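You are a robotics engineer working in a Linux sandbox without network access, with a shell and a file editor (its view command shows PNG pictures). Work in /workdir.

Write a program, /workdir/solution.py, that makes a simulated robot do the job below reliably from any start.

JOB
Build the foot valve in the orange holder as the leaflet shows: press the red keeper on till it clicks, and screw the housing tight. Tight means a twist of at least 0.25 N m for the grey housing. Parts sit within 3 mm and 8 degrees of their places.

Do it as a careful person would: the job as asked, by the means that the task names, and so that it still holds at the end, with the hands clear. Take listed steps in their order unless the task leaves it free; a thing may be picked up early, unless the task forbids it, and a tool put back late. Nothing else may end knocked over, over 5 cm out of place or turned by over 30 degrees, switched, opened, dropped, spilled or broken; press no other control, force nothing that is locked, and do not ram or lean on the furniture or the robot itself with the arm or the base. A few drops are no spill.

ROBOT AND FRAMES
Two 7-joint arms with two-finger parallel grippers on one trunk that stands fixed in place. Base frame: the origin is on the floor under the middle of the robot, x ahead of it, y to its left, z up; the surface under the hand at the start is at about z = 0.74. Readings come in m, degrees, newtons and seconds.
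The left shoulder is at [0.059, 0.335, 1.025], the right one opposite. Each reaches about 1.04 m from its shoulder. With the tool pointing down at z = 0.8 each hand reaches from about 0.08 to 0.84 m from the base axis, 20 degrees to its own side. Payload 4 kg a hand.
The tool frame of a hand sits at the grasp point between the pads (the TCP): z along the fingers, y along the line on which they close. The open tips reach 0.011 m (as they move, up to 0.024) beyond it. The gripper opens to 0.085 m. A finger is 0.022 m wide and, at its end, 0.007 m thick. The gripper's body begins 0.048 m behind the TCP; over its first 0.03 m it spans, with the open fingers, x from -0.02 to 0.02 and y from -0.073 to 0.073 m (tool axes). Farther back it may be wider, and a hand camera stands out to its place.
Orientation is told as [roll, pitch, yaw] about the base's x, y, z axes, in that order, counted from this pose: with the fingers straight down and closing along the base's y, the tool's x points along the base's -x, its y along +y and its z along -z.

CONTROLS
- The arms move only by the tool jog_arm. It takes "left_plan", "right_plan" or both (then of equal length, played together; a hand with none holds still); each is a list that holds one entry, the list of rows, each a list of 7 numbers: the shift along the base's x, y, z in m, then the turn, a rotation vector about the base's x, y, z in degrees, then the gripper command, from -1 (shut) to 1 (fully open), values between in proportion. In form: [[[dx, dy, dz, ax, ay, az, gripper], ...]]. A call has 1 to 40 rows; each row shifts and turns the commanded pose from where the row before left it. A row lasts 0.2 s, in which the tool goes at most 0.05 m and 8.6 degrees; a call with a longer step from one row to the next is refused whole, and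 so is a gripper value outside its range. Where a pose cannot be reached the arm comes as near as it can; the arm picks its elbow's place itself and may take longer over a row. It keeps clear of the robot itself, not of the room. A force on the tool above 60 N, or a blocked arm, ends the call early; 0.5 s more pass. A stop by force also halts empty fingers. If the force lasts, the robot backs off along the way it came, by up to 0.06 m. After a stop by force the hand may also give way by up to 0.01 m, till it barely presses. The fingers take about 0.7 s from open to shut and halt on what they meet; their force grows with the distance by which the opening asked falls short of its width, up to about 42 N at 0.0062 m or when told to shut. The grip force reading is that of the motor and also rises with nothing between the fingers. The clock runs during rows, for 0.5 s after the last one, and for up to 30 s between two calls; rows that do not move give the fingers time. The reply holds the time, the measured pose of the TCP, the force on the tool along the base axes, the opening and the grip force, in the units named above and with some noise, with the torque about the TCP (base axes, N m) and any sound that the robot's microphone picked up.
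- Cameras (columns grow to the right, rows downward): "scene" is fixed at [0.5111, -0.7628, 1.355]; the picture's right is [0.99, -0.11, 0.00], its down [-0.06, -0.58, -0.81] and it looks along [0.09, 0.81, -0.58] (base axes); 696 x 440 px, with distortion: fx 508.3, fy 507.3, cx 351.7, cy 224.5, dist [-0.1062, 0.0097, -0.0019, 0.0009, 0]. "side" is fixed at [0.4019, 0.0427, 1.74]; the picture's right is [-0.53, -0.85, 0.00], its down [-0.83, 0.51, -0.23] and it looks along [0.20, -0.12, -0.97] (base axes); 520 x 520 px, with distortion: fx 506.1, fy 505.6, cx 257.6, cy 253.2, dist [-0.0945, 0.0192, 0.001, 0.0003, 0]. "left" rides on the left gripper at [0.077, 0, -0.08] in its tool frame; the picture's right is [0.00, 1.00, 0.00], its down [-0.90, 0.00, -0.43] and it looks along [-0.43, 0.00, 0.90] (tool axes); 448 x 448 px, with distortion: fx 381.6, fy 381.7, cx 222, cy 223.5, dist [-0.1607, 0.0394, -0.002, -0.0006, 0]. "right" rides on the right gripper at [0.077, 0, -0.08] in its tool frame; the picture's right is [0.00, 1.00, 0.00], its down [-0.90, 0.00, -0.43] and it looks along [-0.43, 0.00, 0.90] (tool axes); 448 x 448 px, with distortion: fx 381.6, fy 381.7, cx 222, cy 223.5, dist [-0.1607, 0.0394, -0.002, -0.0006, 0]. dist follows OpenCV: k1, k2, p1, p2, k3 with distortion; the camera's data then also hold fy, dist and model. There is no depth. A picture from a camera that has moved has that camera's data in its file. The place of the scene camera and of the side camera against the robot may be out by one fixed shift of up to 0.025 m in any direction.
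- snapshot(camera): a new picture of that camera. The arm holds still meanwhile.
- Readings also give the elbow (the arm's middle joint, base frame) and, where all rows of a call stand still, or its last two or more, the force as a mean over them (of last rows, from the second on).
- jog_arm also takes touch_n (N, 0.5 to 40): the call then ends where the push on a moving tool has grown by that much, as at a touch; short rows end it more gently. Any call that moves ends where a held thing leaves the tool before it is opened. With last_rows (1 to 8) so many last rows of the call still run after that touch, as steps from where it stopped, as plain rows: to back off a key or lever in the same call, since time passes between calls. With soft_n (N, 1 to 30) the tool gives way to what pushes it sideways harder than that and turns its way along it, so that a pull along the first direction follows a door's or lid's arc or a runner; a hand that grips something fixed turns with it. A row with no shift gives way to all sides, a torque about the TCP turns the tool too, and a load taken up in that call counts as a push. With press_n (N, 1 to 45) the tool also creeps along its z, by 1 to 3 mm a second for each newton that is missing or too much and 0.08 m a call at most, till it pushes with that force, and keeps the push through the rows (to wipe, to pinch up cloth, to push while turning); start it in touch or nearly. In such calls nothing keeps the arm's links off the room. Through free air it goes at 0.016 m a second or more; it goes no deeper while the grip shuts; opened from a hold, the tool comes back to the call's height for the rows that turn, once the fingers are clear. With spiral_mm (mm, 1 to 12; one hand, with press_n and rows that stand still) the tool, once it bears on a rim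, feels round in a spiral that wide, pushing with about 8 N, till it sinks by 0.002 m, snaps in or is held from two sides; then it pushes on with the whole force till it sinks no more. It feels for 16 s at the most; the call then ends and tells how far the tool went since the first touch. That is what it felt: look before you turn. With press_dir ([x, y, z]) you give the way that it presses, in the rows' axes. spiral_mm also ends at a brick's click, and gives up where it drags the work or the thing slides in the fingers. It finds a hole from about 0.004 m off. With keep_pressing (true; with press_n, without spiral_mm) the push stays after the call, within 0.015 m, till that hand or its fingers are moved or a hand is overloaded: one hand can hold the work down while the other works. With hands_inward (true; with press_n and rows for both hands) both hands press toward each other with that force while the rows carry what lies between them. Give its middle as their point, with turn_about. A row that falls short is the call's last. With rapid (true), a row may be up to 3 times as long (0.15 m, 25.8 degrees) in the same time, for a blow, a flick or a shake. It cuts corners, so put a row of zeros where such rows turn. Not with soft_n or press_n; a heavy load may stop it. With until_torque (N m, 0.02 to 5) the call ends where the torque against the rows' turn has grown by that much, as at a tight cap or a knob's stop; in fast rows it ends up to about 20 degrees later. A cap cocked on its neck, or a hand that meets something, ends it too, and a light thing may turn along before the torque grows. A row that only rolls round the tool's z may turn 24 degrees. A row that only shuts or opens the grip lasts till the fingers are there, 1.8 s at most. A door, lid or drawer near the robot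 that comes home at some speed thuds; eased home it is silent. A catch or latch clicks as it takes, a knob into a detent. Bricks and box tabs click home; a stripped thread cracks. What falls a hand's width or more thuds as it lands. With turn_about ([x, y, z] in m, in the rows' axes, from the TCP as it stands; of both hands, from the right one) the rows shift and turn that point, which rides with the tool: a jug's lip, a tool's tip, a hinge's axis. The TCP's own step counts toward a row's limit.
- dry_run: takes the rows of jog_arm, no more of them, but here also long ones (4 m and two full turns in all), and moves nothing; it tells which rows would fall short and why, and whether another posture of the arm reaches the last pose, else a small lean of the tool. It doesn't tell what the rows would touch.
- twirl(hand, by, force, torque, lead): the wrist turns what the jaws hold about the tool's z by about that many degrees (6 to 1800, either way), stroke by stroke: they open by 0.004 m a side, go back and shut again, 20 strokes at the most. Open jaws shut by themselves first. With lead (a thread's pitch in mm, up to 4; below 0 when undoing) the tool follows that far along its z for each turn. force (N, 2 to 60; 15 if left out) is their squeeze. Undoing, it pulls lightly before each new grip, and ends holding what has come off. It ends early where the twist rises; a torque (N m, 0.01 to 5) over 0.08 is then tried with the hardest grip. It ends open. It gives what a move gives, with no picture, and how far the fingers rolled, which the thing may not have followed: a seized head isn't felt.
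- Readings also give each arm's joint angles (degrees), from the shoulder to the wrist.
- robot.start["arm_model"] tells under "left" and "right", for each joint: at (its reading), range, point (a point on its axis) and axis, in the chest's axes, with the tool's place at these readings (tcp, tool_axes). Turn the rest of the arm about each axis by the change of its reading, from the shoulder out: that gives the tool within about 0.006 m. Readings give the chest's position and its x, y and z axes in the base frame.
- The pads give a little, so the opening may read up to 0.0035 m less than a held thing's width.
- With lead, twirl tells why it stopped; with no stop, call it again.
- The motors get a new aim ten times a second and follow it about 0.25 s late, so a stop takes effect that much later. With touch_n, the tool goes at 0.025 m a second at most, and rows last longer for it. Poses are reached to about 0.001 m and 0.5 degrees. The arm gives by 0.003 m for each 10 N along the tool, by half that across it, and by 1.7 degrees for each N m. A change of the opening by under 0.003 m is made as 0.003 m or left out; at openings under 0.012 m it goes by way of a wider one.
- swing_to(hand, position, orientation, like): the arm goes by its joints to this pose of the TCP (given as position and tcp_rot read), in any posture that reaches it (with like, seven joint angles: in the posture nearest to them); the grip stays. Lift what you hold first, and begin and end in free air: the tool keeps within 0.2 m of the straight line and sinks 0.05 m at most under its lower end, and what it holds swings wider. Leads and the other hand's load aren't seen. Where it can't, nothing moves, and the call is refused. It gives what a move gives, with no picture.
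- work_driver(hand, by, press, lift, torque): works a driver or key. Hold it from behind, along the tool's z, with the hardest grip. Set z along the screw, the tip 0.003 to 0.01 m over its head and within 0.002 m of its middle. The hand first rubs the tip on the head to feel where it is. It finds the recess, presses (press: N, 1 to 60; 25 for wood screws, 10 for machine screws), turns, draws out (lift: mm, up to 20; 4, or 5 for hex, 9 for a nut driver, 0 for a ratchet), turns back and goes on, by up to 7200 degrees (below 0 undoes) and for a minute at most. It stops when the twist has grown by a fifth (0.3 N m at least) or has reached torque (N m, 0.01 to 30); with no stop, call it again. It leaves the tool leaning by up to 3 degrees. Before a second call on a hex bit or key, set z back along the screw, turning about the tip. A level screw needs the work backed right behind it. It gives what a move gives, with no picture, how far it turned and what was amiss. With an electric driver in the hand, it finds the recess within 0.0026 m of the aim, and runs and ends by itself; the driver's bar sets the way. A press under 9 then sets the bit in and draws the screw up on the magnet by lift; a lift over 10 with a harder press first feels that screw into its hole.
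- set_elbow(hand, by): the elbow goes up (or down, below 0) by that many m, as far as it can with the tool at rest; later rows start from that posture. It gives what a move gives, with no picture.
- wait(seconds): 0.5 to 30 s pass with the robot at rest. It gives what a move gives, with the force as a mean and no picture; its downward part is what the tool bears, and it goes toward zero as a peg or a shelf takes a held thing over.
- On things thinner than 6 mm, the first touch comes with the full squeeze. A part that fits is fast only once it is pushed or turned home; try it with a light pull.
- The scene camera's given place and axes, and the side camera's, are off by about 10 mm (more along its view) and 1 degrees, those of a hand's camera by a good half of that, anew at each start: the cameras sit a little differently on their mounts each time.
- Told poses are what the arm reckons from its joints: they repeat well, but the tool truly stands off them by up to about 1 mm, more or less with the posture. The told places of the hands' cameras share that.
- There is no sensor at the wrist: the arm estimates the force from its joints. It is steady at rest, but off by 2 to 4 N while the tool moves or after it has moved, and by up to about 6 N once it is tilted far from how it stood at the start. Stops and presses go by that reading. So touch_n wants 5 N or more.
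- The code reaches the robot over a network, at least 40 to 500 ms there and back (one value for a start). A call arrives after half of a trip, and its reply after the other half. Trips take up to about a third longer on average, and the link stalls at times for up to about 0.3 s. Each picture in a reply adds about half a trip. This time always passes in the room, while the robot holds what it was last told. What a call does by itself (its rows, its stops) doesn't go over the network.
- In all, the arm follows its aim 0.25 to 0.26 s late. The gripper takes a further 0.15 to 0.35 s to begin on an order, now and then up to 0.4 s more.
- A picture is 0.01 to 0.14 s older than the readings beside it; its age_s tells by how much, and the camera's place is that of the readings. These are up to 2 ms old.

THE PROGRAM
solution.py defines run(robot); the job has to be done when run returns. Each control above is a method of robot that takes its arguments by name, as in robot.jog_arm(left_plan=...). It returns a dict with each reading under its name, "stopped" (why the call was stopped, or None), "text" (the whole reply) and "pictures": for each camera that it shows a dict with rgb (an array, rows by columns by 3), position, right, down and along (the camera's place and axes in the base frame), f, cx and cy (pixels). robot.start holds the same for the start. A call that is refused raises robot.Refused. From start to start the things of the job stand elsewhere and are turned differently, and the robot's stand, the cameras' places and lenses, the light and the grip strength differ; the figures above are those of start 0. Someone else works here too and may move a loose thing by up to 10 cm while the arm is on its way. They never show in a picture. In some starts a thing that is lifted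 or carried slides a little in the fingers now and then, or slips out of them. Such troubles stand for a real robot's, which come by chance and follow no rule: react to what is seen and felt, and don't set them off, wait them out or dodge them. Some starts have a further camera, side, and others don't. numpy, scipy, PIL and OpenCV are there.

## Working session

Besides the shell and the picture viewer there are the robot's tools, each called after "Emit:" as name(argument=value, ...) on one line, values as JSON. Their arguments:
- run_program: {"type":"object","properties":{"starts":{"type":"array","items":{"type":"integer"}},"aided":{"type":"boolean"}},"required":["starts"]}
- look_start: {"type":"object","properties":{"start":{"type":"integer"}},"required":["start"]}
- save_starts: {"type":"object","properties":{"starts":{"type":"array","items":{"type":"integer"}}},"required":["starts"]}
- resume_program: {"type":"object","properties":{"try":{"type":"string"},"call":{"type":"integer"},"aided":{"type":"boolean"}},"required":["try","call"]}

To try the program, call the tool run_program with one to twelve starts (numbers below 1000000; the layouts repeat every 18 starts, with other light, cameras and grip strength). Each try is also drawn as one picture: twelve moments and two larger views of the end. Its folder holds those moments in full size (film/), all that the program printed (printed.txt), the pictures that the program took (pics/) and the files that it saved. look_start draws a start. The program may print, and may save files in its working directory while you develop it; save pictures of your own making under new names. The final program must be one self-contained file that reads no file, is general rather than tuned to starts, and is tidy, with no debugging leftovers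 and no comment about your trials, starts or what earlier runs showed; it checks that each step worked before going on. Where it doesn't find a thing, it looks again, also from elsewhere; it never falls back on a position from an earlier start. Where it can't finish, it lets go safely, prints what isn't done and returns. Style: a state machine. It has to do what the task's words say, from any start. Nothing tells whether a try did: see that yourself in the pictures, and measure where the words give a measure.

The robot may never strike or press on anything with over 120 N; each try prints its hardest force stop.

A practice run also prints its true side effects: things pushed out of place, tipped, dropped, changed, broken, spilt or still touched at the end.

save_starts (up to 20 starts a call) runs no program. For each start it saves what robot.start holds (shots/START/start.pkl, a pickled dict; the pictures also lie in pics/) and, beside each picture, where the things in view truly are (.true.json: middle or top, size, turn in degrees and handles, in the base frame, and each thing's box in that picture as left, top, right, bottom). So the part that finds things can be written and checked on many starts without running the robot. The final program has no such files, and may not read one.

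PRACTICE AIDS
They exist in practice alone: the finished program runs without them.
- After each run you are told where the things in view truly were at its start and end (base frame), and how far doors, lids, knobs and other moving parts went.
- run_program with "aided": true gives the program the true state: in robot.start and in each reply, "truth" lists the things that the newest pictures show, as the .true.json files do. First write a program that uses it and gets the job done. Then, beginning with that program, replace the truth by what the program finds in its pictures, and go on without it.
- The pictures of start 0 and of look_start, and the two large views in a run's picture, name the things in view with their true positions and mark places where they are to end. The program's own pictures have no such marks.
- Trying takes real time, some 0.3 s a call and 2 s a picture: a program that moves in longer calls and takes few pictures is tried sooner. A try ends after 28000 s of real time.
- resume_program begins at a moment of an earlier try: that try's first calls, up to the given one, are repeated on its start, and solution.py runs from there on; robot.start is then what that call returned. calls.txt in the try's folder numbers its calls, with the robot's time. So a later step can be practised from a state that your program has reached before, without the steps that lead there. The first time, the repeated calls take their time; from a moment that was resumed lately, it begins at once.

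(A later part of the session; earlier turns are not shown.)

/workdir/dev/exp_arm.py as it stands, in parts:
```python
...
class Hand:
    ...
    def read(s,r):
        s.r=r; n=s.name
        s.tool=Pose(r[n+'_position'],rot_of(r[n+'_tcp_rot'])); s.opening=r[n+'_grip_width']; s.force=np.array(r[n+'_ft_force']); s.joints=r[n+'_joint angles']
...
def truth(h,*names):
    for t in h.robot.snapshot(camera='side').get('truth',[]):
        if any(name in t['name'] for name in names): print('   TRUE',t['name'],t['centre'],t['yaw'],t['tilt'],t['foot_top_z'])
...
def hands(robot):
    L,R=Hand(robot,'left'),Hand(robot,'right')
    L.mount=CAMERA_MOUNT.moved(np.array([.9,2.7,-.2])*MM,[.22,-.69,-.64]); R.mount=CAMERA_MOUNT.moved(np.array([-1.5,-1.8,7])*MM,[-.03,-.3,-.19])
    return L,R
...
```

View /tmp/a.png

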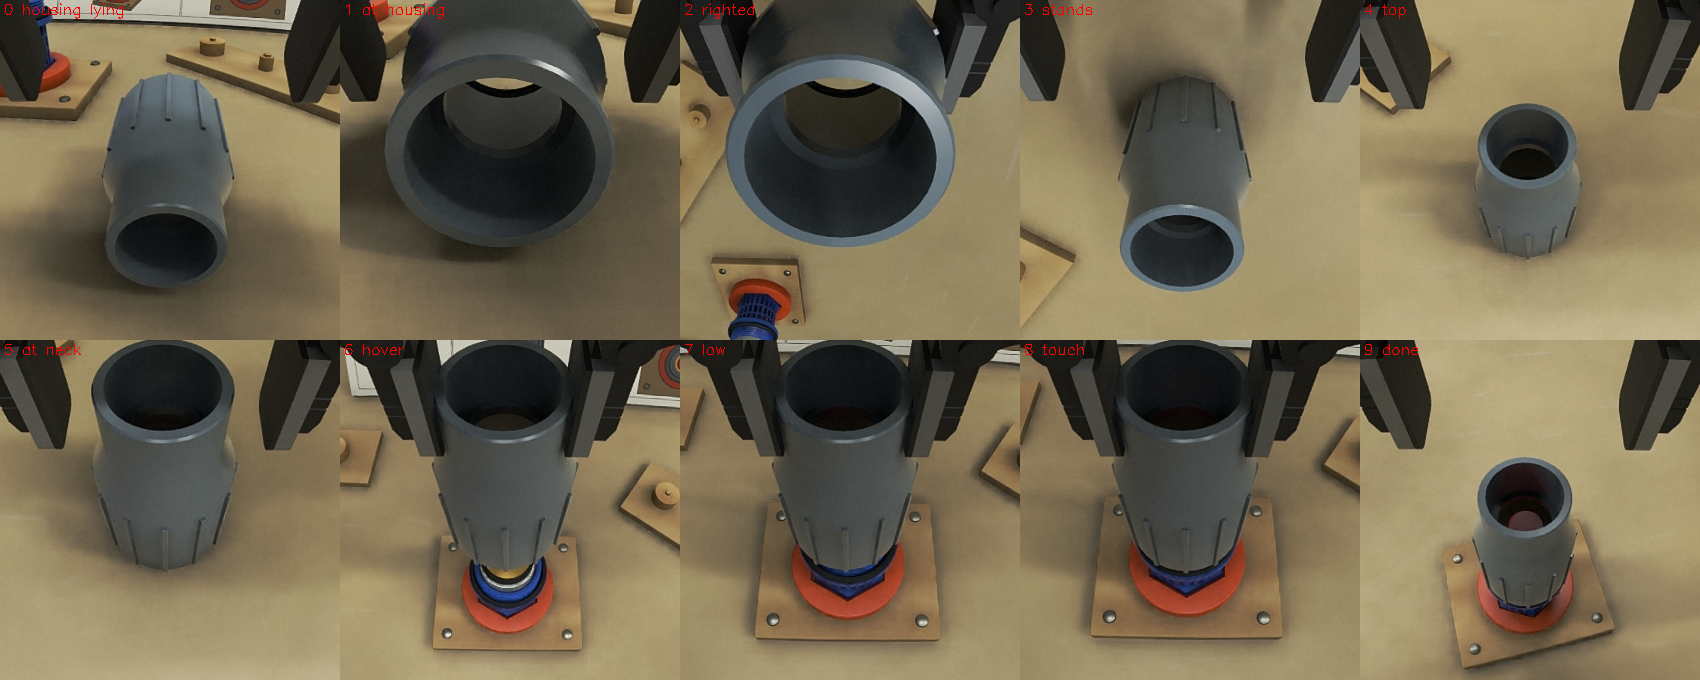

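```bash
cd /workdir; sed -n 40,110p runs/018_start3/printed.txt | cut -c1-200 | grep -v "^left"; tail -22 runs/018_start3/calls.txt; cat > dev/e9.py <<'E'
def show(R,tag): print(tag,{k:v for k,v in R.r.items() if not k.startswith(('left','chest')) and k not in('pictures','truth','text')})
def run(robot):
    L,R=hands(robot)
    for k in range(3):
        r=robot.twirl(hand='right',by=1080,force=25,torque=.4,lead=2.0); R.read(r); print(r['text'][r['text'].find('chest axes'):]); show(R,'tw'); truth(R,'housing','ring')
E
cat dev/p[0-3]*.py dev/exp_arm.py dev/e9.py > solution.py
```

```text
   TRUE grey housing [0.569, 0.05, 0.85] -89.0 0 [0.807, 0.892]
[20.1, 59.5, -48.5, 52.2, 40.8, 81.9, 123.2]
time: 360.6
right_position: [0.5659, 0.0499, 0.8895]
right_tcp_rot: [-0.5, -0.5, 179.9]
right_ft_force: [2.9, 3.0, 1.8]
right_mean force: [2.74, 3.07, 1.72]
right_wrist_torque: [-0.35, 0.26, 0.0]
right_grip_width: 0.0568
right_finger_force: 0.1
right_joint angles: [34.8, 52.
twirled [565.9  49.9 889.5] F [2.9 3.  1.8] T [-0.35, 0.26, 0.0] w 0.0568 0.1
   TRUE steel spring [0.567, 0.049, 0.836] 47.0 0 [0.829, 0.844]
   TRUE black o-ring [0.568, 0.051, 0.798] -88.0 0 [0.796, 0.799]
   TRUE grey housing [0.568, 0.05, 0.846] -89.0 0 [0.803, 0.888]
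time: 423.1
right_position: [0.5685, 0.0487, 0.8859]
right_tcp_rot: [-1.0, -1.1, 179.7]
right_ft_force: [2.1, 1.2, -0.8]
right_mean force: [2.05, 1.28, -0.7]
right_wrist_torque: [-0.04, 0.24, 0.01]
right_grip_width: 0.0571
right_finger_force: 0.0
right_joint angles: [35.2, 5
twirled [568.5  48.7 885.9] F [ 2.1  1.2 -0.8] T [-0.04, 0.24, 0.01] w 0.0571 0.0
   TRUE steel spring [0.567, 0.05, 0.836] 47.0 0 [0.829, 0.844]
   TRUE black o-ring [0.568, 0.05, 0.798] -88.0 0 [0.796, 0.799]
   TRUE grey housing [0.568, 0.05, 0.842] -88.0 0 [0.799, 0.884]
time: 436.6
right_position: [0.5681, 0.0488, 0.8861]
right_tcp_rot: [-0.5, -1.4, 165.2]
right_ft_force: [1.8, 0.7, -1.9]
right_mean force: [1.72, 0.74, -1.9]
right_wrist_torque: [-0.07, 0.23, 0.1]
right_grip_width: 0.0564
right_finger_force: 0.0
right_joint angles: [36.6, 5
twirled [568.1  48.8 886.1] F [ 1.8  0.7 -1.9] T [-0.07, 0.23, 0.1] w 0.0564 0.0
   TRUE steel spring [0.567, 0.05, 0.836] 49.0 0 [0.829, 0.844]
   TRUE black o-ring [0.569, 0.05, 0.798] -86.0 0 [0.796, 0.799]
   TRUE grey housing [0.568, 0.05, 0.842] -100.0 0 [0.799, 0.884]
250 300.3 s jog_arm
251 300.3 s snapshot
252 300.5 s snapshot
253 301.7 s jog_arm
254 302.7 s jog_arm
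255 303.6 s jog_arm
256 304.6 s jog_arm
257 305.6 s jog_arm
258 306.5 s jog_arm
259 306.6 s snapshot
260 306.7 s snapshot
261 309.2 s jog_arm
262 309.3 s snapshot
263 309.4 s snapshot
264 360.6 s twirl
265 360.7 s snapshot
266 423.1 s twirl
267 423.2 s snapshot
268 436.6 s twirl
269 436.7 s snapshot
270 437.9 s jog_arm
271 438.0 s snapshot
```

Emit:
resume_program(try="018_start3", call=261, aided=true)

```text
start 3: the program ran to its end; ended at 445 s after 6 calls; force stops 0; side effects: none; picture: runs/019_start3/film.png
truly, at the start (base frame, m): blue strainer middle [0.586, 0.196, 0.769], turned -28.0 degrees; stemmed seat middle [0.503, -0.214, 0.764], turned 127.0 degrees; rubber disc middle [0.694, 0.212, 0.761], turned -93.0 degrees; brass flange middle [0.65, -0.085, 0.764], turned -127.0 degrees; steel spring middle [0.615, -0.278, 0.747], turned 53.0 degrees; black o-ring middle [0.698, 0.287, 0.761], turned -93.0 degrees; red keeper middle [0.584, -0.173, 0.764], turned -127.0 degrees; grey housing middle [0.442, -0.075, 0.766], turned -173.0 degrees; long bobbin strip middle [0.617, -0.129, 0.751], turned -127.0 degrees; short bobbin strip middle [0.696, 0.25, 0.751], turned -93.0 degrees; foot valve leaflet middle [0.86, 0.003, 0.873], turned -92.0 degrees
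truly, at the end (base frame, m): blue strainer middle [0.568, 0.05, 0.779], turned -29.0 degrees; stemmed seat middle [0.568, 0.05, 0.826], turned 122.0 degrees; rubber disc middle [0.568, 0.049, 0.816], turned -96.0 degrees; brass flange middle [0.568, 0.049, 0.824], turned -128.0 degrees; steel spring middle [0.568, 0.049, 0.836], turned 51.0 degrees; black o-ring middle [0.568, 0.051, 0.798], turned -84.0 degrees; red keeper middle [0.568, 0.05, 0.85], turned -127.0 degrees; grey housing middle [0.568, 0.05, 0.842], turned -99.0 degrees; long bobbin strip middle [0.616, -0.129, 0.751], turned -127.0 degrees; short bobbin strip middle [0.696, 0.25, 0.751], turned -93.0 degrees; foot valve leaflet middle [0.86, 0.003, 0.873], turned -92.0 degrees
chest axes: [[1.0, 0.0, 0.0], [0.0, 1.0, 0.0], [0.0, 0.0, 1.0]]
fingers rolled: 1030.0
strokes: 6
tw {'stopped': None, 'time': 376.8, 'right_position': [0.5669, 0.0499, 0.8881], 'right_tcp_rot': [-0.9, -0.6, 50.1], 'right_ft_force': [-0.1, 1.0, 0.7], 'right_mean force': [-0.01, 1.08, 0.67], 'right_wrist_torque': [-0.16, -0.19, -0.07], 'right_grip_width': 0.0571, 'right_finger_force': 0.0, 'right_joint angles': [47.8, 52.5, 26.3, 56.2, -20.8, 74.5, -155.5], 'right_elbow': [0.2899, -0.086, 1.2789], 'fingers rolled': 1030.0, 'strokes': 6}
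   TRUE steel spring [0.567, 0.049, 0.836] 47.0 0 [0.829, 0.844]
   TRUE black o-ring [0.568, 0.051, 0.798] -88.0 0 [0.796, 0.799]
   TRUE grey housing [0.568, 0.05, 0.844] -38.0 0 [0.802, 0.887]
chest axes: [[1.0, 0.0, 0.0], [0.0, 1.0, 0.0], [0.0, 0.0, 1.0]]
fingers rolled: 409.0
strokes: 5
stopped: the twist at the wrist rose to the torque asked for
tw {'stopped': 'the twist at the wrist rose to the torque asked for', 'time': 431.0, 'right_position': [0.5656, 0.0495, 0.8866], 'right_tcp_rot': [0.4, 0.1, -137.9], 'right_ft_force': [1.4, 2.3, -2.8], 'right_mean force': [1.27, 2.38, -2.79], 'right_wrist_torque': [-0.02, 0.17, -0.11], 'right_grip_width': 0.0568, 'right_finger_force': 0.1, 'right_joint angles': [33.1, 52.2, -9.5, 54.5, 8.2, 73.6, 0.8], 'right_elbow': [0.341, -0.153, 1.2827], 'fingers rolled': 409.0, 'strokes': 5}
   TRUE steel spring [0.568, 0.049, 0.836] 51.0 0 [0.829, 0.844]
   TRUE black o-ring [0.568, 0.051, 0.798] -84.0 0 [0.796, 0.799]
   TRUE grey housing [0.568, 0.05, 0.842] -100.0 0 [0.799, 0.884]
chest axes: [[1.0, 0.0, 0.0], [0.0, 1.0, 0.0], [0.0, 0.0, 1.0]]
fingers rolled: 2.0
strokes: 2
stopped: the twist at the wrist rose to the torque asked for
tw {'stopped': 'the twist at the wrist rose to the torque asked for', 'time': 444.7, 'right_position': [0.5661, 0.0494, 0.8867], 'right_tcp_rot': [0.0, 0.0, -148.9], 'right_ft_force': [2.6, 1.9, -1.1], 'right_mean force': [2.6, 1.92, -1.08], 'right_wrist_torque': [-0.28, 0.28, 0.01], 'right_grip_width': 0.058, 'right_finger_force': 0.1, 'right_joint angles': [33.8, 52.3, -7.2, 54.2, 5.9, 73.9, -8.8], 'right_elbow': [0.3389, -0.1491, 1.2829], 'fingers rolled': 2.0, 'strokes': 2}
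   TRUE steel spring [0.568, 0.049, 0.836] 51.0 0 [0.829, 0.844]
   TRUE black o-ring [0.568, 0.051, 0.798] -84.0 0 [0.796, 0.799]
   TRUE grey housing [0.568, 0.05, 0.842] -99.0 0 [0.799, 0.884]
```

```bash
cd /workdir; cat runs/019_start3/printed.txt | cut -c1-1200
```

```text
chest axes: [[1.0, 0.0, 0.0], [0.0, 1.0, 0.0], [0.0, 0.0, 1.0]]
fingers rolled: 1030.0
strokes: 6
tw {'stopped': None, 'time': 376.8, 'right_position': [0.5669, 0.0499, 0.8881], 'right_tcp_rot': [-0.9, -0.6, 50.1], 'right_ft_force': [-0.1, 1.0, 0.7], 'right_mean force': [-0.01, 1.08, 0.67], 'right_wrist_torque': [-0.16, -0.19, -0.07], 'right_grip_width': 0.0571, 'right_finger_force': 0.0, 'right_joint angles': [47.8, 52.5, 26.3, 56.2, -20.8, 74.5, -155.5], 'right_elbow': [0.2899, -0.086, 1.2789], 'fingers rolled': 1030.0, 'strokes': 6}
   TRUE steel spring [0.567, 0.049, 0.836] 47.0 0 [0.829, 0.844]
   TRUE black o-ring [0.568, 0.051, 0.798] -88.0 0 [0.796, 0.799]
   TRUE grey housing [0.568, 0.05, 0.844] -38.0 0 [0.802, 0.887]
chest axes: [[1.0, 0.0, 0.0], [0.0, 1.0, 0.0], [0.0, 0.0, 1.0]]
fingers rolled: 409.0
strokes: 5
stopped: the twist at the wrist rose to the torque asked for
tw {'stopped': 'the twist at the wrist rose to the torque asked for', 'time': 431.0, 'right_position': [0.5656, 0.0495, 0.8866], 'right_tcp_rot': [0.4, 0.1, -137.9], 'right_ft_force': [1.4, 2.3, -2.8], 'right_mean force': [1.27, 2.38, -2.79], 'right_wrist_torque': [-0.02, 0.17, -0.11], 'right_grip_width': 0.0568, 'right_finger_force': 0.1, 'right_joint angles': [33.1, 52.2, -9.5, 54.5, 8.2, 73.6, 0.8], 'right_elbow': [0.341, -0.153, 1.2827], 'fingers rolled': 409.0, 'strokes': 5}
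   TRUE steel spring [0.568, 0.049, 0.836] 51.0 0 [0.829, 0.844]
   TRUE black o-ring [0.568, 0.051, 0.798] -84.0 0 [0.796, 0.799]
   TRUE grey housing [0.568, 0.05, 0.842] -100.0 0 [0.799, 0.884]
chest axes: [[1.0, 0.0, 0.0], [0.0, 1.0, 0.0], [0.0, 0.0, 1.0]]
fingers rolled: 2.0
strokes: 2
stopped: the twist at the wrist rose to the torque asked for
tw {'stopped': 'the twist at the wrist rose to the torque asked for', 'time': 444.7, 'right_position': [0.5661, 0.0494, 0.8867], 'right_tcp_rot': [0.0, 0.0, -148.9], 'right_ft_force': [2.6, 1.9, -1.1], 'right_mean force': [2.6, 1.92, -1.08], 'right_wrist_torque': [-0.28, 0.28, 0.01], 'right_grip_width': 0.058, 'right_finger_force': 0.1, 'right_joint angles': [33.8, 52.3, -7.2, 54.2, 5.9, 73.9, -8.8], 'right_elbow': [0.3389, -0.1491, 1.2829], 'fingers rolled': 2.0, 'strokes': 2}
   TRUE steel spring [0.568, 0.049, 0.836] 51.0 0 [0.829, 0.844]
   TRUE black o-ring [0.568, 0.051, 0.798] -84.0 0 [0.796, 0.799]
   TRUE grey housing [0.568, 0.05, 0.842] -99.0 0 [0.799, 0.884]
```

```bash
cd /workdir; ls; ls dev runs; cat dev/p0_head.py dev/p1_shapes.py
```

```text
dev
pics
runs
shots
solution.py
start0
dev:
base.py
e1.py
e2.py
e3.py
e4.py
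e5.py
e6.py
e7.py
e8.py
e9.py
exp_arm.py
geo0.py
geo1.py
geo2.py
geo3.py
geo4.py
geo5.py
geofit.py
holders.json
holders.py
lib.py
mont.py
p0_head.py
p1_shapes.py
p2_vision.py
p3_fit.py
showlog.py

runs:
002_start3
003_start3
004_start3
005_start3
006_start3
007_start3
008_start3
009_start3
010_start0
010_start1
010_start2
010_start3
011_start0
011_start2
012_start0
012_start2
013_start0
013_start2
014_start0
014_start1
014_start2
015_start0
016_start0
016_start1
016_start2
016_start4
017_start3
018_start3
019_start3
"""Build the foot valve in the orange holder, in the order of the leaflet."""
import copy
import itertools
import math

import cv2
import numpy as np
from scipy.spatial.transform import Rotation

MM = 0.001
TABLE = 0.74
X, Y, UP = np.eye(3)
POINTING_DOWN = np.diag([-1.0, 1.0, -1.0])


# ---------------------------------------------------------------- geometry

def unit(v):
    return v / np.maximum(np.linalg.norm(v, axis=-1, keepdims=True), 1e-12)


def turn(axis, degrees=1.0):
    """The rotation matrix for the rotation vector axis * degrees."""
    return Rotation.from_rotvec(np.asarray(axis, float) * degrees, degrees=True).as_matrix()


def rotvec(matrix):
    return Rotation.from_matrix(matrix).as_rotvec(degrees=True)


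def angle(a, b):
    return math.degrees(math.acos(np.clip(unit(a) @ unit(b), -1, 1)))


def heading(v):
    return math.degrees(math.atan2(v[1], v[0]))


def wrap(degrees, period=360):
    return (degrees + period / 2) % period - period / 2


def align(a, b):
    """The smallest rotation that takes the direction a to the direction b."""
    axis = np.cross(a, b)
    return turn(unit(axis) if np.linalg.norm(axis) > 1e-9 else X, angle(a, b))


class Pose:
    """A place p and axes R. Poses compose with @ and map points when called."""

    def __init__(self, p, R=np.eye(3)):
        self.p, self.R = np.array(p, float), R

    def __call__(self, points):
        return points @ self.R.T + self.p

    def __matmul__(self, other):
        return Pose(self(other.p), self.R @ other.R)

    @property
    def axis(self):
        return self.R[:, 2]

    def inverse(self):
        return Pose(-self.R.T @ self.p, self.R.T)

    def moved(self, shift, spin=(0, 0, 0)):
        return Pose(self.p + shift, turn(spin) @ self.R)


def tool_pose(position, yaw=0.0, lean=0.0):
    """A tool that closes level and leans its fingers away from its camera's side."""
    return Pose(position, turn(UP, yaw) @ turn(Y, -lean) @ POINTING_DOWN)


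def fingertip(opening):
    """How far the tips reach beyond the TCP: the fingers swing on links as they close."""
    return math.sqrt(0.0575 ** 2 - (opening / 2 - 0.0055) ** 2) - 0.033


# ---------------------------------------------------------------- the parts' shapes

class Shape:
    """A turned solid. Its section is a loop of (radius, height[, is hexagonal]) in mm."""

    def __init__(self, section):
        corners = np.array([(*corner, 0)[:3] for corner in section], float) * [MM, MM, 1]
        self.section = corners
        self.radius, self.height = corners[:, 0].max(), corners[:, 1].max()
        loop = np.vstack([
            np.linspace(a, b, math.ceil(np.hypot(*(b - a)[:2]) / (2.5 * MM)), endpoint=False)
            for a, b in zip(corners, np.roll(corners, -1, 0))])
        around = np.linspace(0, 2 * np.pi, 72 if self.radius > 10 * MM else 36, endpoint=False)
        radii = loop[:, :1] * (1 + loop[:, 2:] * self._hex_bulge(around))
        mesh = np.dstack([radii * np.cos(around), radii * np.sin(around), loop[:, 1:2] + 0 * radii])
        ahead, beside = np.roll(mesh, -1, 0), np.roll(mesh, -1, 1)
        across = np.roll(ahead, -1, 1)
        normals = np.cross(beside - ahead, across - mesh)
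        area = np.linalg.norm(normals, axis=2) / 2
        normals = unit(normals)
        chosen = np.searchsorted(np.cumsum(area), np.linspace(0.001, 0.999, 500) * area.sum())
        self.skin = ((mesh + ahead + beside + across) / 4).reshape(-1, 3)[chosen]
        self.skin_normals = normals.reshape(-1, 3)[chosen]
        ends = np.vstack([beside, ahead]).reshape(-1, 3)
        starts = np.vstack([mesh, mesh]).reshape(-1, 3)
        sides = np.stack([np.vstack([normals, normals]).reshape(-1, 3),
                          np.vstack([np.roll(normals, 1, 0), np.roll(normals, 1, 1)]).reshape(-1, 3)])
        length = np.linalg.norm(ends - starts, axis=1)
        real = (length > 1e-5) & (np.linalg.norm(sides, axis=2).min(0) > 0.5)
        self.middles, self.tangents = ((starts + ends) / 2)[real], unit(ends - starts)[real]
        self.lengths, self.sides = length[real], sides[:, real]
        self.outward = unit(self.sides.sum(0))
        self.creased = (self.sides[0] * self.sides[1]).sum(1) < 0.8

    @staticmethod
    def _hex_bulge(around):
        return 1 / np.cos(around % (np.pi / 3) - np.pi / 6) - 1

    def contains(self, points):
        radius, z = np.hypot(points[..., 0], points[..., 1]), points[..., 2]
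        bulge = self._hex_bulge(np.arctan2(points[..., 1], points[..., 0]))
        inside = np.zeros(z.shape, bool)
        for (r0, z0, hex0), (r1, z1, hex1) in zip(self.section, np.roll(self.section, -1, 0)):
            if z0 != z1:
                wall = (r0 + (r1 - r0) * (z - z0) / (z1 - z0)) * (1 + hex0 * hex1 * bulge)
                inside ^= ((z0 > z) != (z1 > z)) & (radius < wall)
        return inside

    def blocks(self, points, directions):
        """Whether the rays from the points pass through the solid."""
        steps = np.linspace(0.8, 1.0, 30) * np.linspace(0.01, 1, 30) ** 1.3
        steps = steps * math.hypot(2 * self.radius, self.height)
        return self.contains(points[:, None] + directions[:, None] * steps[:, None]).any(1)

    def edges(self, eye):
        """The edges seen from the eye, and which of them border on the background."""
        sight = unit(eye - self.middles)
        facing = (self.sides * sight).sum(2) > 0
        grazing = facing[0] != facing[1]
        index = np.flatnonzero(grazing | (self.creased & facing[0]))
        lifted = self.middles[index] + 0.3 * MM * self.outward[index]
        seen = ~self.blocks(lifted, sight[index])
        index, lifted = index[seen], lifted[seen]
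        return index, grazing[index] & ~self.blocks(lifted, -sight[index])


def ring_section(radius, wall):
    around = np.radians(np.arange(-90, 270, 30))
    return [(radius + wall * math.cos(a), wall + wall * math.sin(a)) for a in around]


HOLDER = Shape([(20.5, 0, 1), (33.7, 0), (33.7, 9.7), (21.3, 9.8, 1), (20.5, 9, 1)])
STRAINER = Shape([(0, 0), (20, 0, 1), (20, 11, 1), (19.9, 11), (19.9, 41.5), (25.5, 41.5), (25.5, 45.5),
                  (20.3, 45.5), (20.3, 57.5), (17.5, 57.5), (17.5, 51.5), (14, 51.5), (14, 11), (0, 11)])
SEAT = Shape([(0, 0), (16.8, 0), (16.8, 11), (3, 11), (3, 46.7), (2, 47.7), (0, 47.7)])
DISC = Shape([(3.4, 0), (16, 0), (16, 4.3), (3.4, 4.3)])
FLANGE = Shape([(3.5, 0), (13.9, 0), (13.9, 3), (6.9, 3), (6.9, 10), (3.5, 10)])
SPRING = Shape([(4.9, 0), (6, 0), (6, 14.5), (4.9, 14.5)])
KEEPER = Shape([(3.2, 0), (8.9, 0), (8.9, 9.5), (0, 9.5), (0, 7), (3.2, 7)])
O_RING = Shape(ring_section(22.9, 1.9))
HOUSING = Shape([(21, 0), (26.1, 0), (26.1, 48.5), (19, 60.5), (19, 84.7), (16, 84.7), (16, 60), (21, 48)])
```

```bash
cd /workdir; cat dev/p2_vision.py dev/p3_fit.py
```

```text
# ---------------------------------------------------------------- pictures

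CAMERA_MOUNT = Pose([0.077, 0, -0.08], np.array([[0, -0.9028, -0.43], [1, 0, 0], [0, -0.43, 0.9028]]))


def ramp(x, low, high):
    return np.clip((x - low) / (high - low), 0, 1)


def sample(image, uv):
    """Bilinear reading of an image at an array (n, m, 2) of pixel places."""
    uv = uv.astype(np.float32)
    return cv2.remap(image, uv[..., 0], uv[..., 1], cv2.INTER_LINEAR, borderMode=cv2.BORDER_REPLICATE)


class View:
    """A hand camera's picture, with its colours told relative to the table's."""

    def __init__(self, picture, tool, opening, mount=CAMERA_MOUNT):
        self.tool, self.opening, self.mount = tool, opening, mount
        self.focal = np.array([picture['f'], picture.get('fy', picture['f'])])
        self.centre = np.array([picture['cx'], picture['cy']])
        self.dist = np.array(picture.get('dist', np.zeros(5)), float)
        self.rgb = np.asarray(picture['rgb'])[..., :3]
        self.size = np.array(self.rgb.shape[1::-1])
        rgb = cv2.GaussianBlur(self.rgb.astype(np.float32), (0, 0), 0.7)
        red, green, blue = np.moveaxis(rgb, 2, 0)
        wood = (red > 1.15 * blue) & (red < 1.4 * green) & (green > 45) & (green > 1.08 * blue)
        table = np.median(rgb[wood] if wood.any() else rgb.reshape(-1, 3), axis=0) + 1
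        relative = rgb / table
        red, green, blue = np.moveaxis(np.log(relative + 0.06), 2, 0)
        self.light, self.cool, self.ruddy = relative.mean(2), blue - (red + green) / 2, red - green
        opponent = np.array([[1 / 3, -0.75, 1.5], [1 / 3, -0.75, -1.5], [1 / 3, 1.5, 0]])
        self.tones = (relative @ opponent).astype(np.float32)
        self.gain = 1 / (cv2.GaussianBlur(self.light, (0, 0), 12)[..., None] + 0.25)
        self.cache = {}

    @property
    def camera(self):
        return self.tool @ self.mount

    def remounted(self, mount):
        other = copy.copy(self)
        other.mount = mount
        return other

    def mask(self, colour):
        if colour not in self.cache:
            self.cache[colour] = COLOURS[colour](self).astype(np.float32)
        return self.cache[colour]

    def slopes(self, colour, blur):
        """The change per pixel of the three tones and of the colour's mask, rightward and downward."""
        if (colour, blur) not in self.cache:
            image = cv2.GaussianBlur(np.dstack([self.tones, self.mask(colour)]), (0, 0), blur - 0.4)
            scale = blur * np.dstack([self.gain] * 3 + [np.ones_like(self.gain)])
            self.cache[colour, blur] = [scale * slope for slope in np.gradient(image, axis=(1, 0))]
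        return self.cache[colour, blur]

    def project(self, points):
        local = self.camera.inverse()(points)
        flat = np.clip(local[..., :2] / np.maximum(local[..., 2:], 1e-3), -1.3, 1.3)
        k1, k2, p1, p2, k3 = self.dist
        x, y, r2 = flat[..., 0], flat[..., 1], (flat ** 2).sum(-1)
        radial = 1 + r2 * (k1 + r2 * (k2 + r2 * k3))
        bent = np.stack([x * radial + 2 * p1 * x * y + p2 * (r2 + 2 * x * x),
                         y * radial + p1 * (r2 + 2 * y * y) + 2 * p2 * x * y], -1)
        return bent * self.focal + self.centre

    def ray(self, uv):
        flat = (np.reshape(uv, (-1, 1, 2)) - self.centre) / self.focal
        flat = cv2.undistortPoints(flat, np.eye(3), self.dist).reshape(-1, 2)
        return np.c_[flat, np.ones(len(flat))] @ self.camera.R.T

    def at_height(self, uv, z):
        """Where the rays through the pixels meet the level z."""
        rays = self.ray(uv)
        return self.camera.p + rays * ((z - self.camera.p[2]) / np.minimum(rays[:, 2], -0.05))[:, None]

    def shows(self, points, margin=3):
        """Which points lie in the picture, and not behind the fingers."""
        uv = self.project(points)
        seen = ((uv > margin) & (uv < self.size - margin)).all(-1)
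        eye, half, tip = self.mount.p, self.opening / 2, fingertip(self.opening)
        rays = self.tool.inverse()(points) - eye
        rays = np.where(np.abs(rays) < 1e-9, 1e-9, rays)
        boxes = [([-0.0118, half - 0.0008, tip - 0.04], [0.0118, half + 0.008, tip + 0.0008]),
                 ([-0.0100, half + 0.0050, tip - 0.04], [0.0100, half + 0.016, tip - 0.002]),
                 ([-0.0200, half - 0.0020, -0.05], [0.0200, half + 0.05, tip - 0.032])]
        for box, side in itertools.product(boxes, (1, -1)):
            cuts = (np.array(box)[:, None] * [1, side, 1] - eye) / rays
            enter, leave = cuts.min(0).max(-1), cuts.max(0).min(-1)
            seen &= ~((enter < leave) & (enter < 1))
        return seen


# ---------------------------------------------------------------- fitting shapes to pictures

COLOURS = {
    'orange': lambda v: ramp(v.ruddy, 0.3, 0.6),
    'red': lambda v: ramp(v.ruddy, 0.4, 0.8),
    'blue': lambda v: ramp(v.cool, 0.45, 0.85),
    'grey': lambda v: ramp(v.cool, 0.15, 0.4) * ramp(-v.cool, -1.0, -0.8),
    'white': lambda v: ramp(v.cool, 0.08, 0.28) * ramp(-v.cool, -0.8, -0.6) * ramp(v.light, 0.3, 0.55),
    'steel': lambda v: ramp(v.cool, 0.06, 0.26) * ramp(-v.cool, -0.8, -0.6),
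    'black': lambda v: ramp(-v.light, -0.55, -0.35) * ramp(v.cool, 0.0, 0.2) * ramp(-v.cool, -0.8, -0.6),
    'brass': lambda v: ramp(-v.cool, 0.15, 0.4) * ramp(-v.ruddy, -0.5, -0.3),
}


class Trace:
    """The edges that a view should show of a shape, and how well the picture bears them out."""

    def __init__(self, view, shape, colour, pose, cover=()):
        self.view, self.shape, self.colour, self.pose, self.cover = view, shape, colour, pose, cover
        index, border = shape.edges(pose.inverse()(view.camera.p))
        seen = self.visible(pose(shape.middles[index]))
        self.seen = seen.mean() if len(seen) else 0.0
        index, self.border = index[seen], border[seen]
        self.points = shape.middles[index]
        self.uv = view.project(pose(self.points))
        along = view.project(pose(self.points + 0.1 * MM * shape.tangents[index])) - self.uv
        outward = view.project(pose(self.points + 0.1 * MM * shape.outward[index])) - self.uv
        self.normals = unit(along)[:, ::-1] * [1, -1]
        self.normals *= np.where((self.normals * outward).sum(1, keepdims=True) < 0, -1, 1)
        self.weights = np.linalg.norm(along, axis=1) * shape.lengths[index] / (0.1 * MM)

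    def visible(self, points):
        seen = self.view.shows(points)
        for shape, pose in self.cover:
            local = pose.inverse()
            seen &= ~shape.blocks(local(points), unit(local(self.view.camera.p) - local(points)))
        return seen

    def evidence(self, shifts, blur):
        """For each edge piece and each of its shifts: the contrast, and the likeness to that edge."""
        du, dv = (sample(slope, self.uv[:, None] + shifts) for slope in self.view.slopes(self.colour, blur))
        nu, nv = self.normals.T[:, :, None, None]
        across, along = du * nu + dv * nv, dv * nu - du * nv
        contrast = np.linalg.norm(across[..., :3], axis=2) - 0.5 * np.linalg.norm(along[..., :3], axis=2)
        contrast = np.maximum(contrast, 0)
        step = np.maximum(-across[..., 3] - 0.5 * np.abs(along[..., 3]), 0)
        return contrast, 0.6 * (contrast / (contrast + 0.04) + self.border[:, None] * step / (step + 0.1))

    def skin(self):
        """Where the shape's visible surface lies in the picture, and each spot's share of it."""
        points = self.pose(self.shape.skin)
        sight = unit(self.view.camera.p - points)
        share = ((self.shape.skin_normals @ self.pose.R.T) * sight).sum(1)
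        seen = np.flatnonzero(share > 0.2)
        lifted = self.shape.skin[seen] + 0.3 * MM * self.shape.skin_normals[seen]
        seen = seen[~self.shape.blocks(lifted, sight[seen] @ self.pose.R) & self.visible(points[seen])]
        return self.view.project(points[seen]), share[seen]

    def scores(self, shifts, blur):
        """For each shift of the whole shape: its edges found, and its colour in it but not round it."""
        uv, share = self.skin()
        if self.border.sum() < 5 or len(uv) < 3:
            return np.zeros(len(shifts))
        mask = self.view.mask(self.colour)
        edges = np.average(self.evidence(shifts, blur)[1], axis=0, weights=self.weights)
        fill = np.average(sample(mask, uv[:, None] + shifts), axis=0, weights=share)
        around = (self.uv + (2.5 + blur) * self.normals)[self.border]
        spill = np.average(sample(mask, around[:, None] + shifts), axis=0, weights=self.weights[self.border])
        return edges + 0.5 * (fill - spill)

    def score(self):
        return self.scores(np.zeros((1, 2)), 1.0)[0]

    def search(self, reach, normal):
        """The best score within reach (m), and the pose slid there in the plane with that normal."""
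        view, middle = self.view, self.pose(UP * self.shape.height / 2)
        pixels = reach * view.focal[0] / np.linalg.norm(middle - view.camera.p)
        line = np.linspace(-pixels, pixels, 2 * min(10, math.ceil(pixels / 1.5)) + 1)
        shifts = np.array([shift for shift in itertools.product(line, line) if np.hypot(*shift) <= pixels])
        scores = self.scores(shifts, 1.0 if line[1] - line[0] < 2 else 2.0)
        ray = view.ray(view.project(middle) + shifts[scores.argmax()])[0]
        found = view.camera.p + ray * ((middle - view.camera.p) @ normal) / (ray @ normal)
        return scores.max(), self.pose.moved(found - middle)

    def match(self, window):
        """Seek each edge piece along its normal: where it is found, and with what weight."""
        offsets = np.linspace(-window, window, 41)
        contrast, evidence = self.evidence(offsets[:, None] * self.normals[:, None], 1.0)
        best = (evidence * (1 - 0.3 * (offsets / window) ** 2)).argmax(1)
        rows = np.arange(len(best))
        for _ in range(round(30 / window)):
            nearby = np.clip(best[:, None] + [0, -1, 1], 0, len(offsets) - 1)
            best = nearby[rows, contrast[rows[:, None], nearby].argmax(1)]
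        peaked = (best > 0) & (best < len(offsets) - 1)
        return self.uv + offsets[best, None] * self.normals, peaked * evidence[rows, best] ** 2 * self.weights


def adjust(spreads, scene, windows=(4, 2.5, 1.5)):
    """Find the unknowns for which the scene's shapes lie best on the pictures' edges.

    scene(unknowns) lists (view, mount, shape, colour, pose, cover); each unknown is expected
    within its spread of zero.
    """
    spreads = np.array(spreads, float)
    x = np.zeros(len(spreads))
    for window in windows:
        traces = [Trace(view.remounted(mount), *rest) for view, mount, *rest in scene(x * spreads)]
        used = [k for k, trace in enumerate(traces) if len(trace.uv)]
        if not used:
            break
        found, weights = zip(*(traces[k].match(window) for k in used))
        weights = np.concatenate(weights) * 0.3

        def misses(at):
            items = scene(at * spreads)
            return np.concatenate([
                ((items[k][0].remounted(items[k][1]).project(items[k][4](traces[k].points)) - uv)
                 * traces[k].normals).sum(1) for k, uv in zip(used, found)])

        miss = misses(x)
        slopes = np.stack([(misses(x + 1e-3 * e) - miss) / 1e-3 for e in np.eye(len(x))], 1)
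        step = np.zeros(len(x))
        for _ in range(6):
            trust = weights / (1 + ((miss + slopes @ step) / (0.4 * window)) ** 2)
            step = -np.linalg.solve(slopes.T @ (trust[:, None] * slopes) + np.eye(len(x)),
                                    slopes.T @ (trust * miss) + x)
        x += step
    return x * spreads
```

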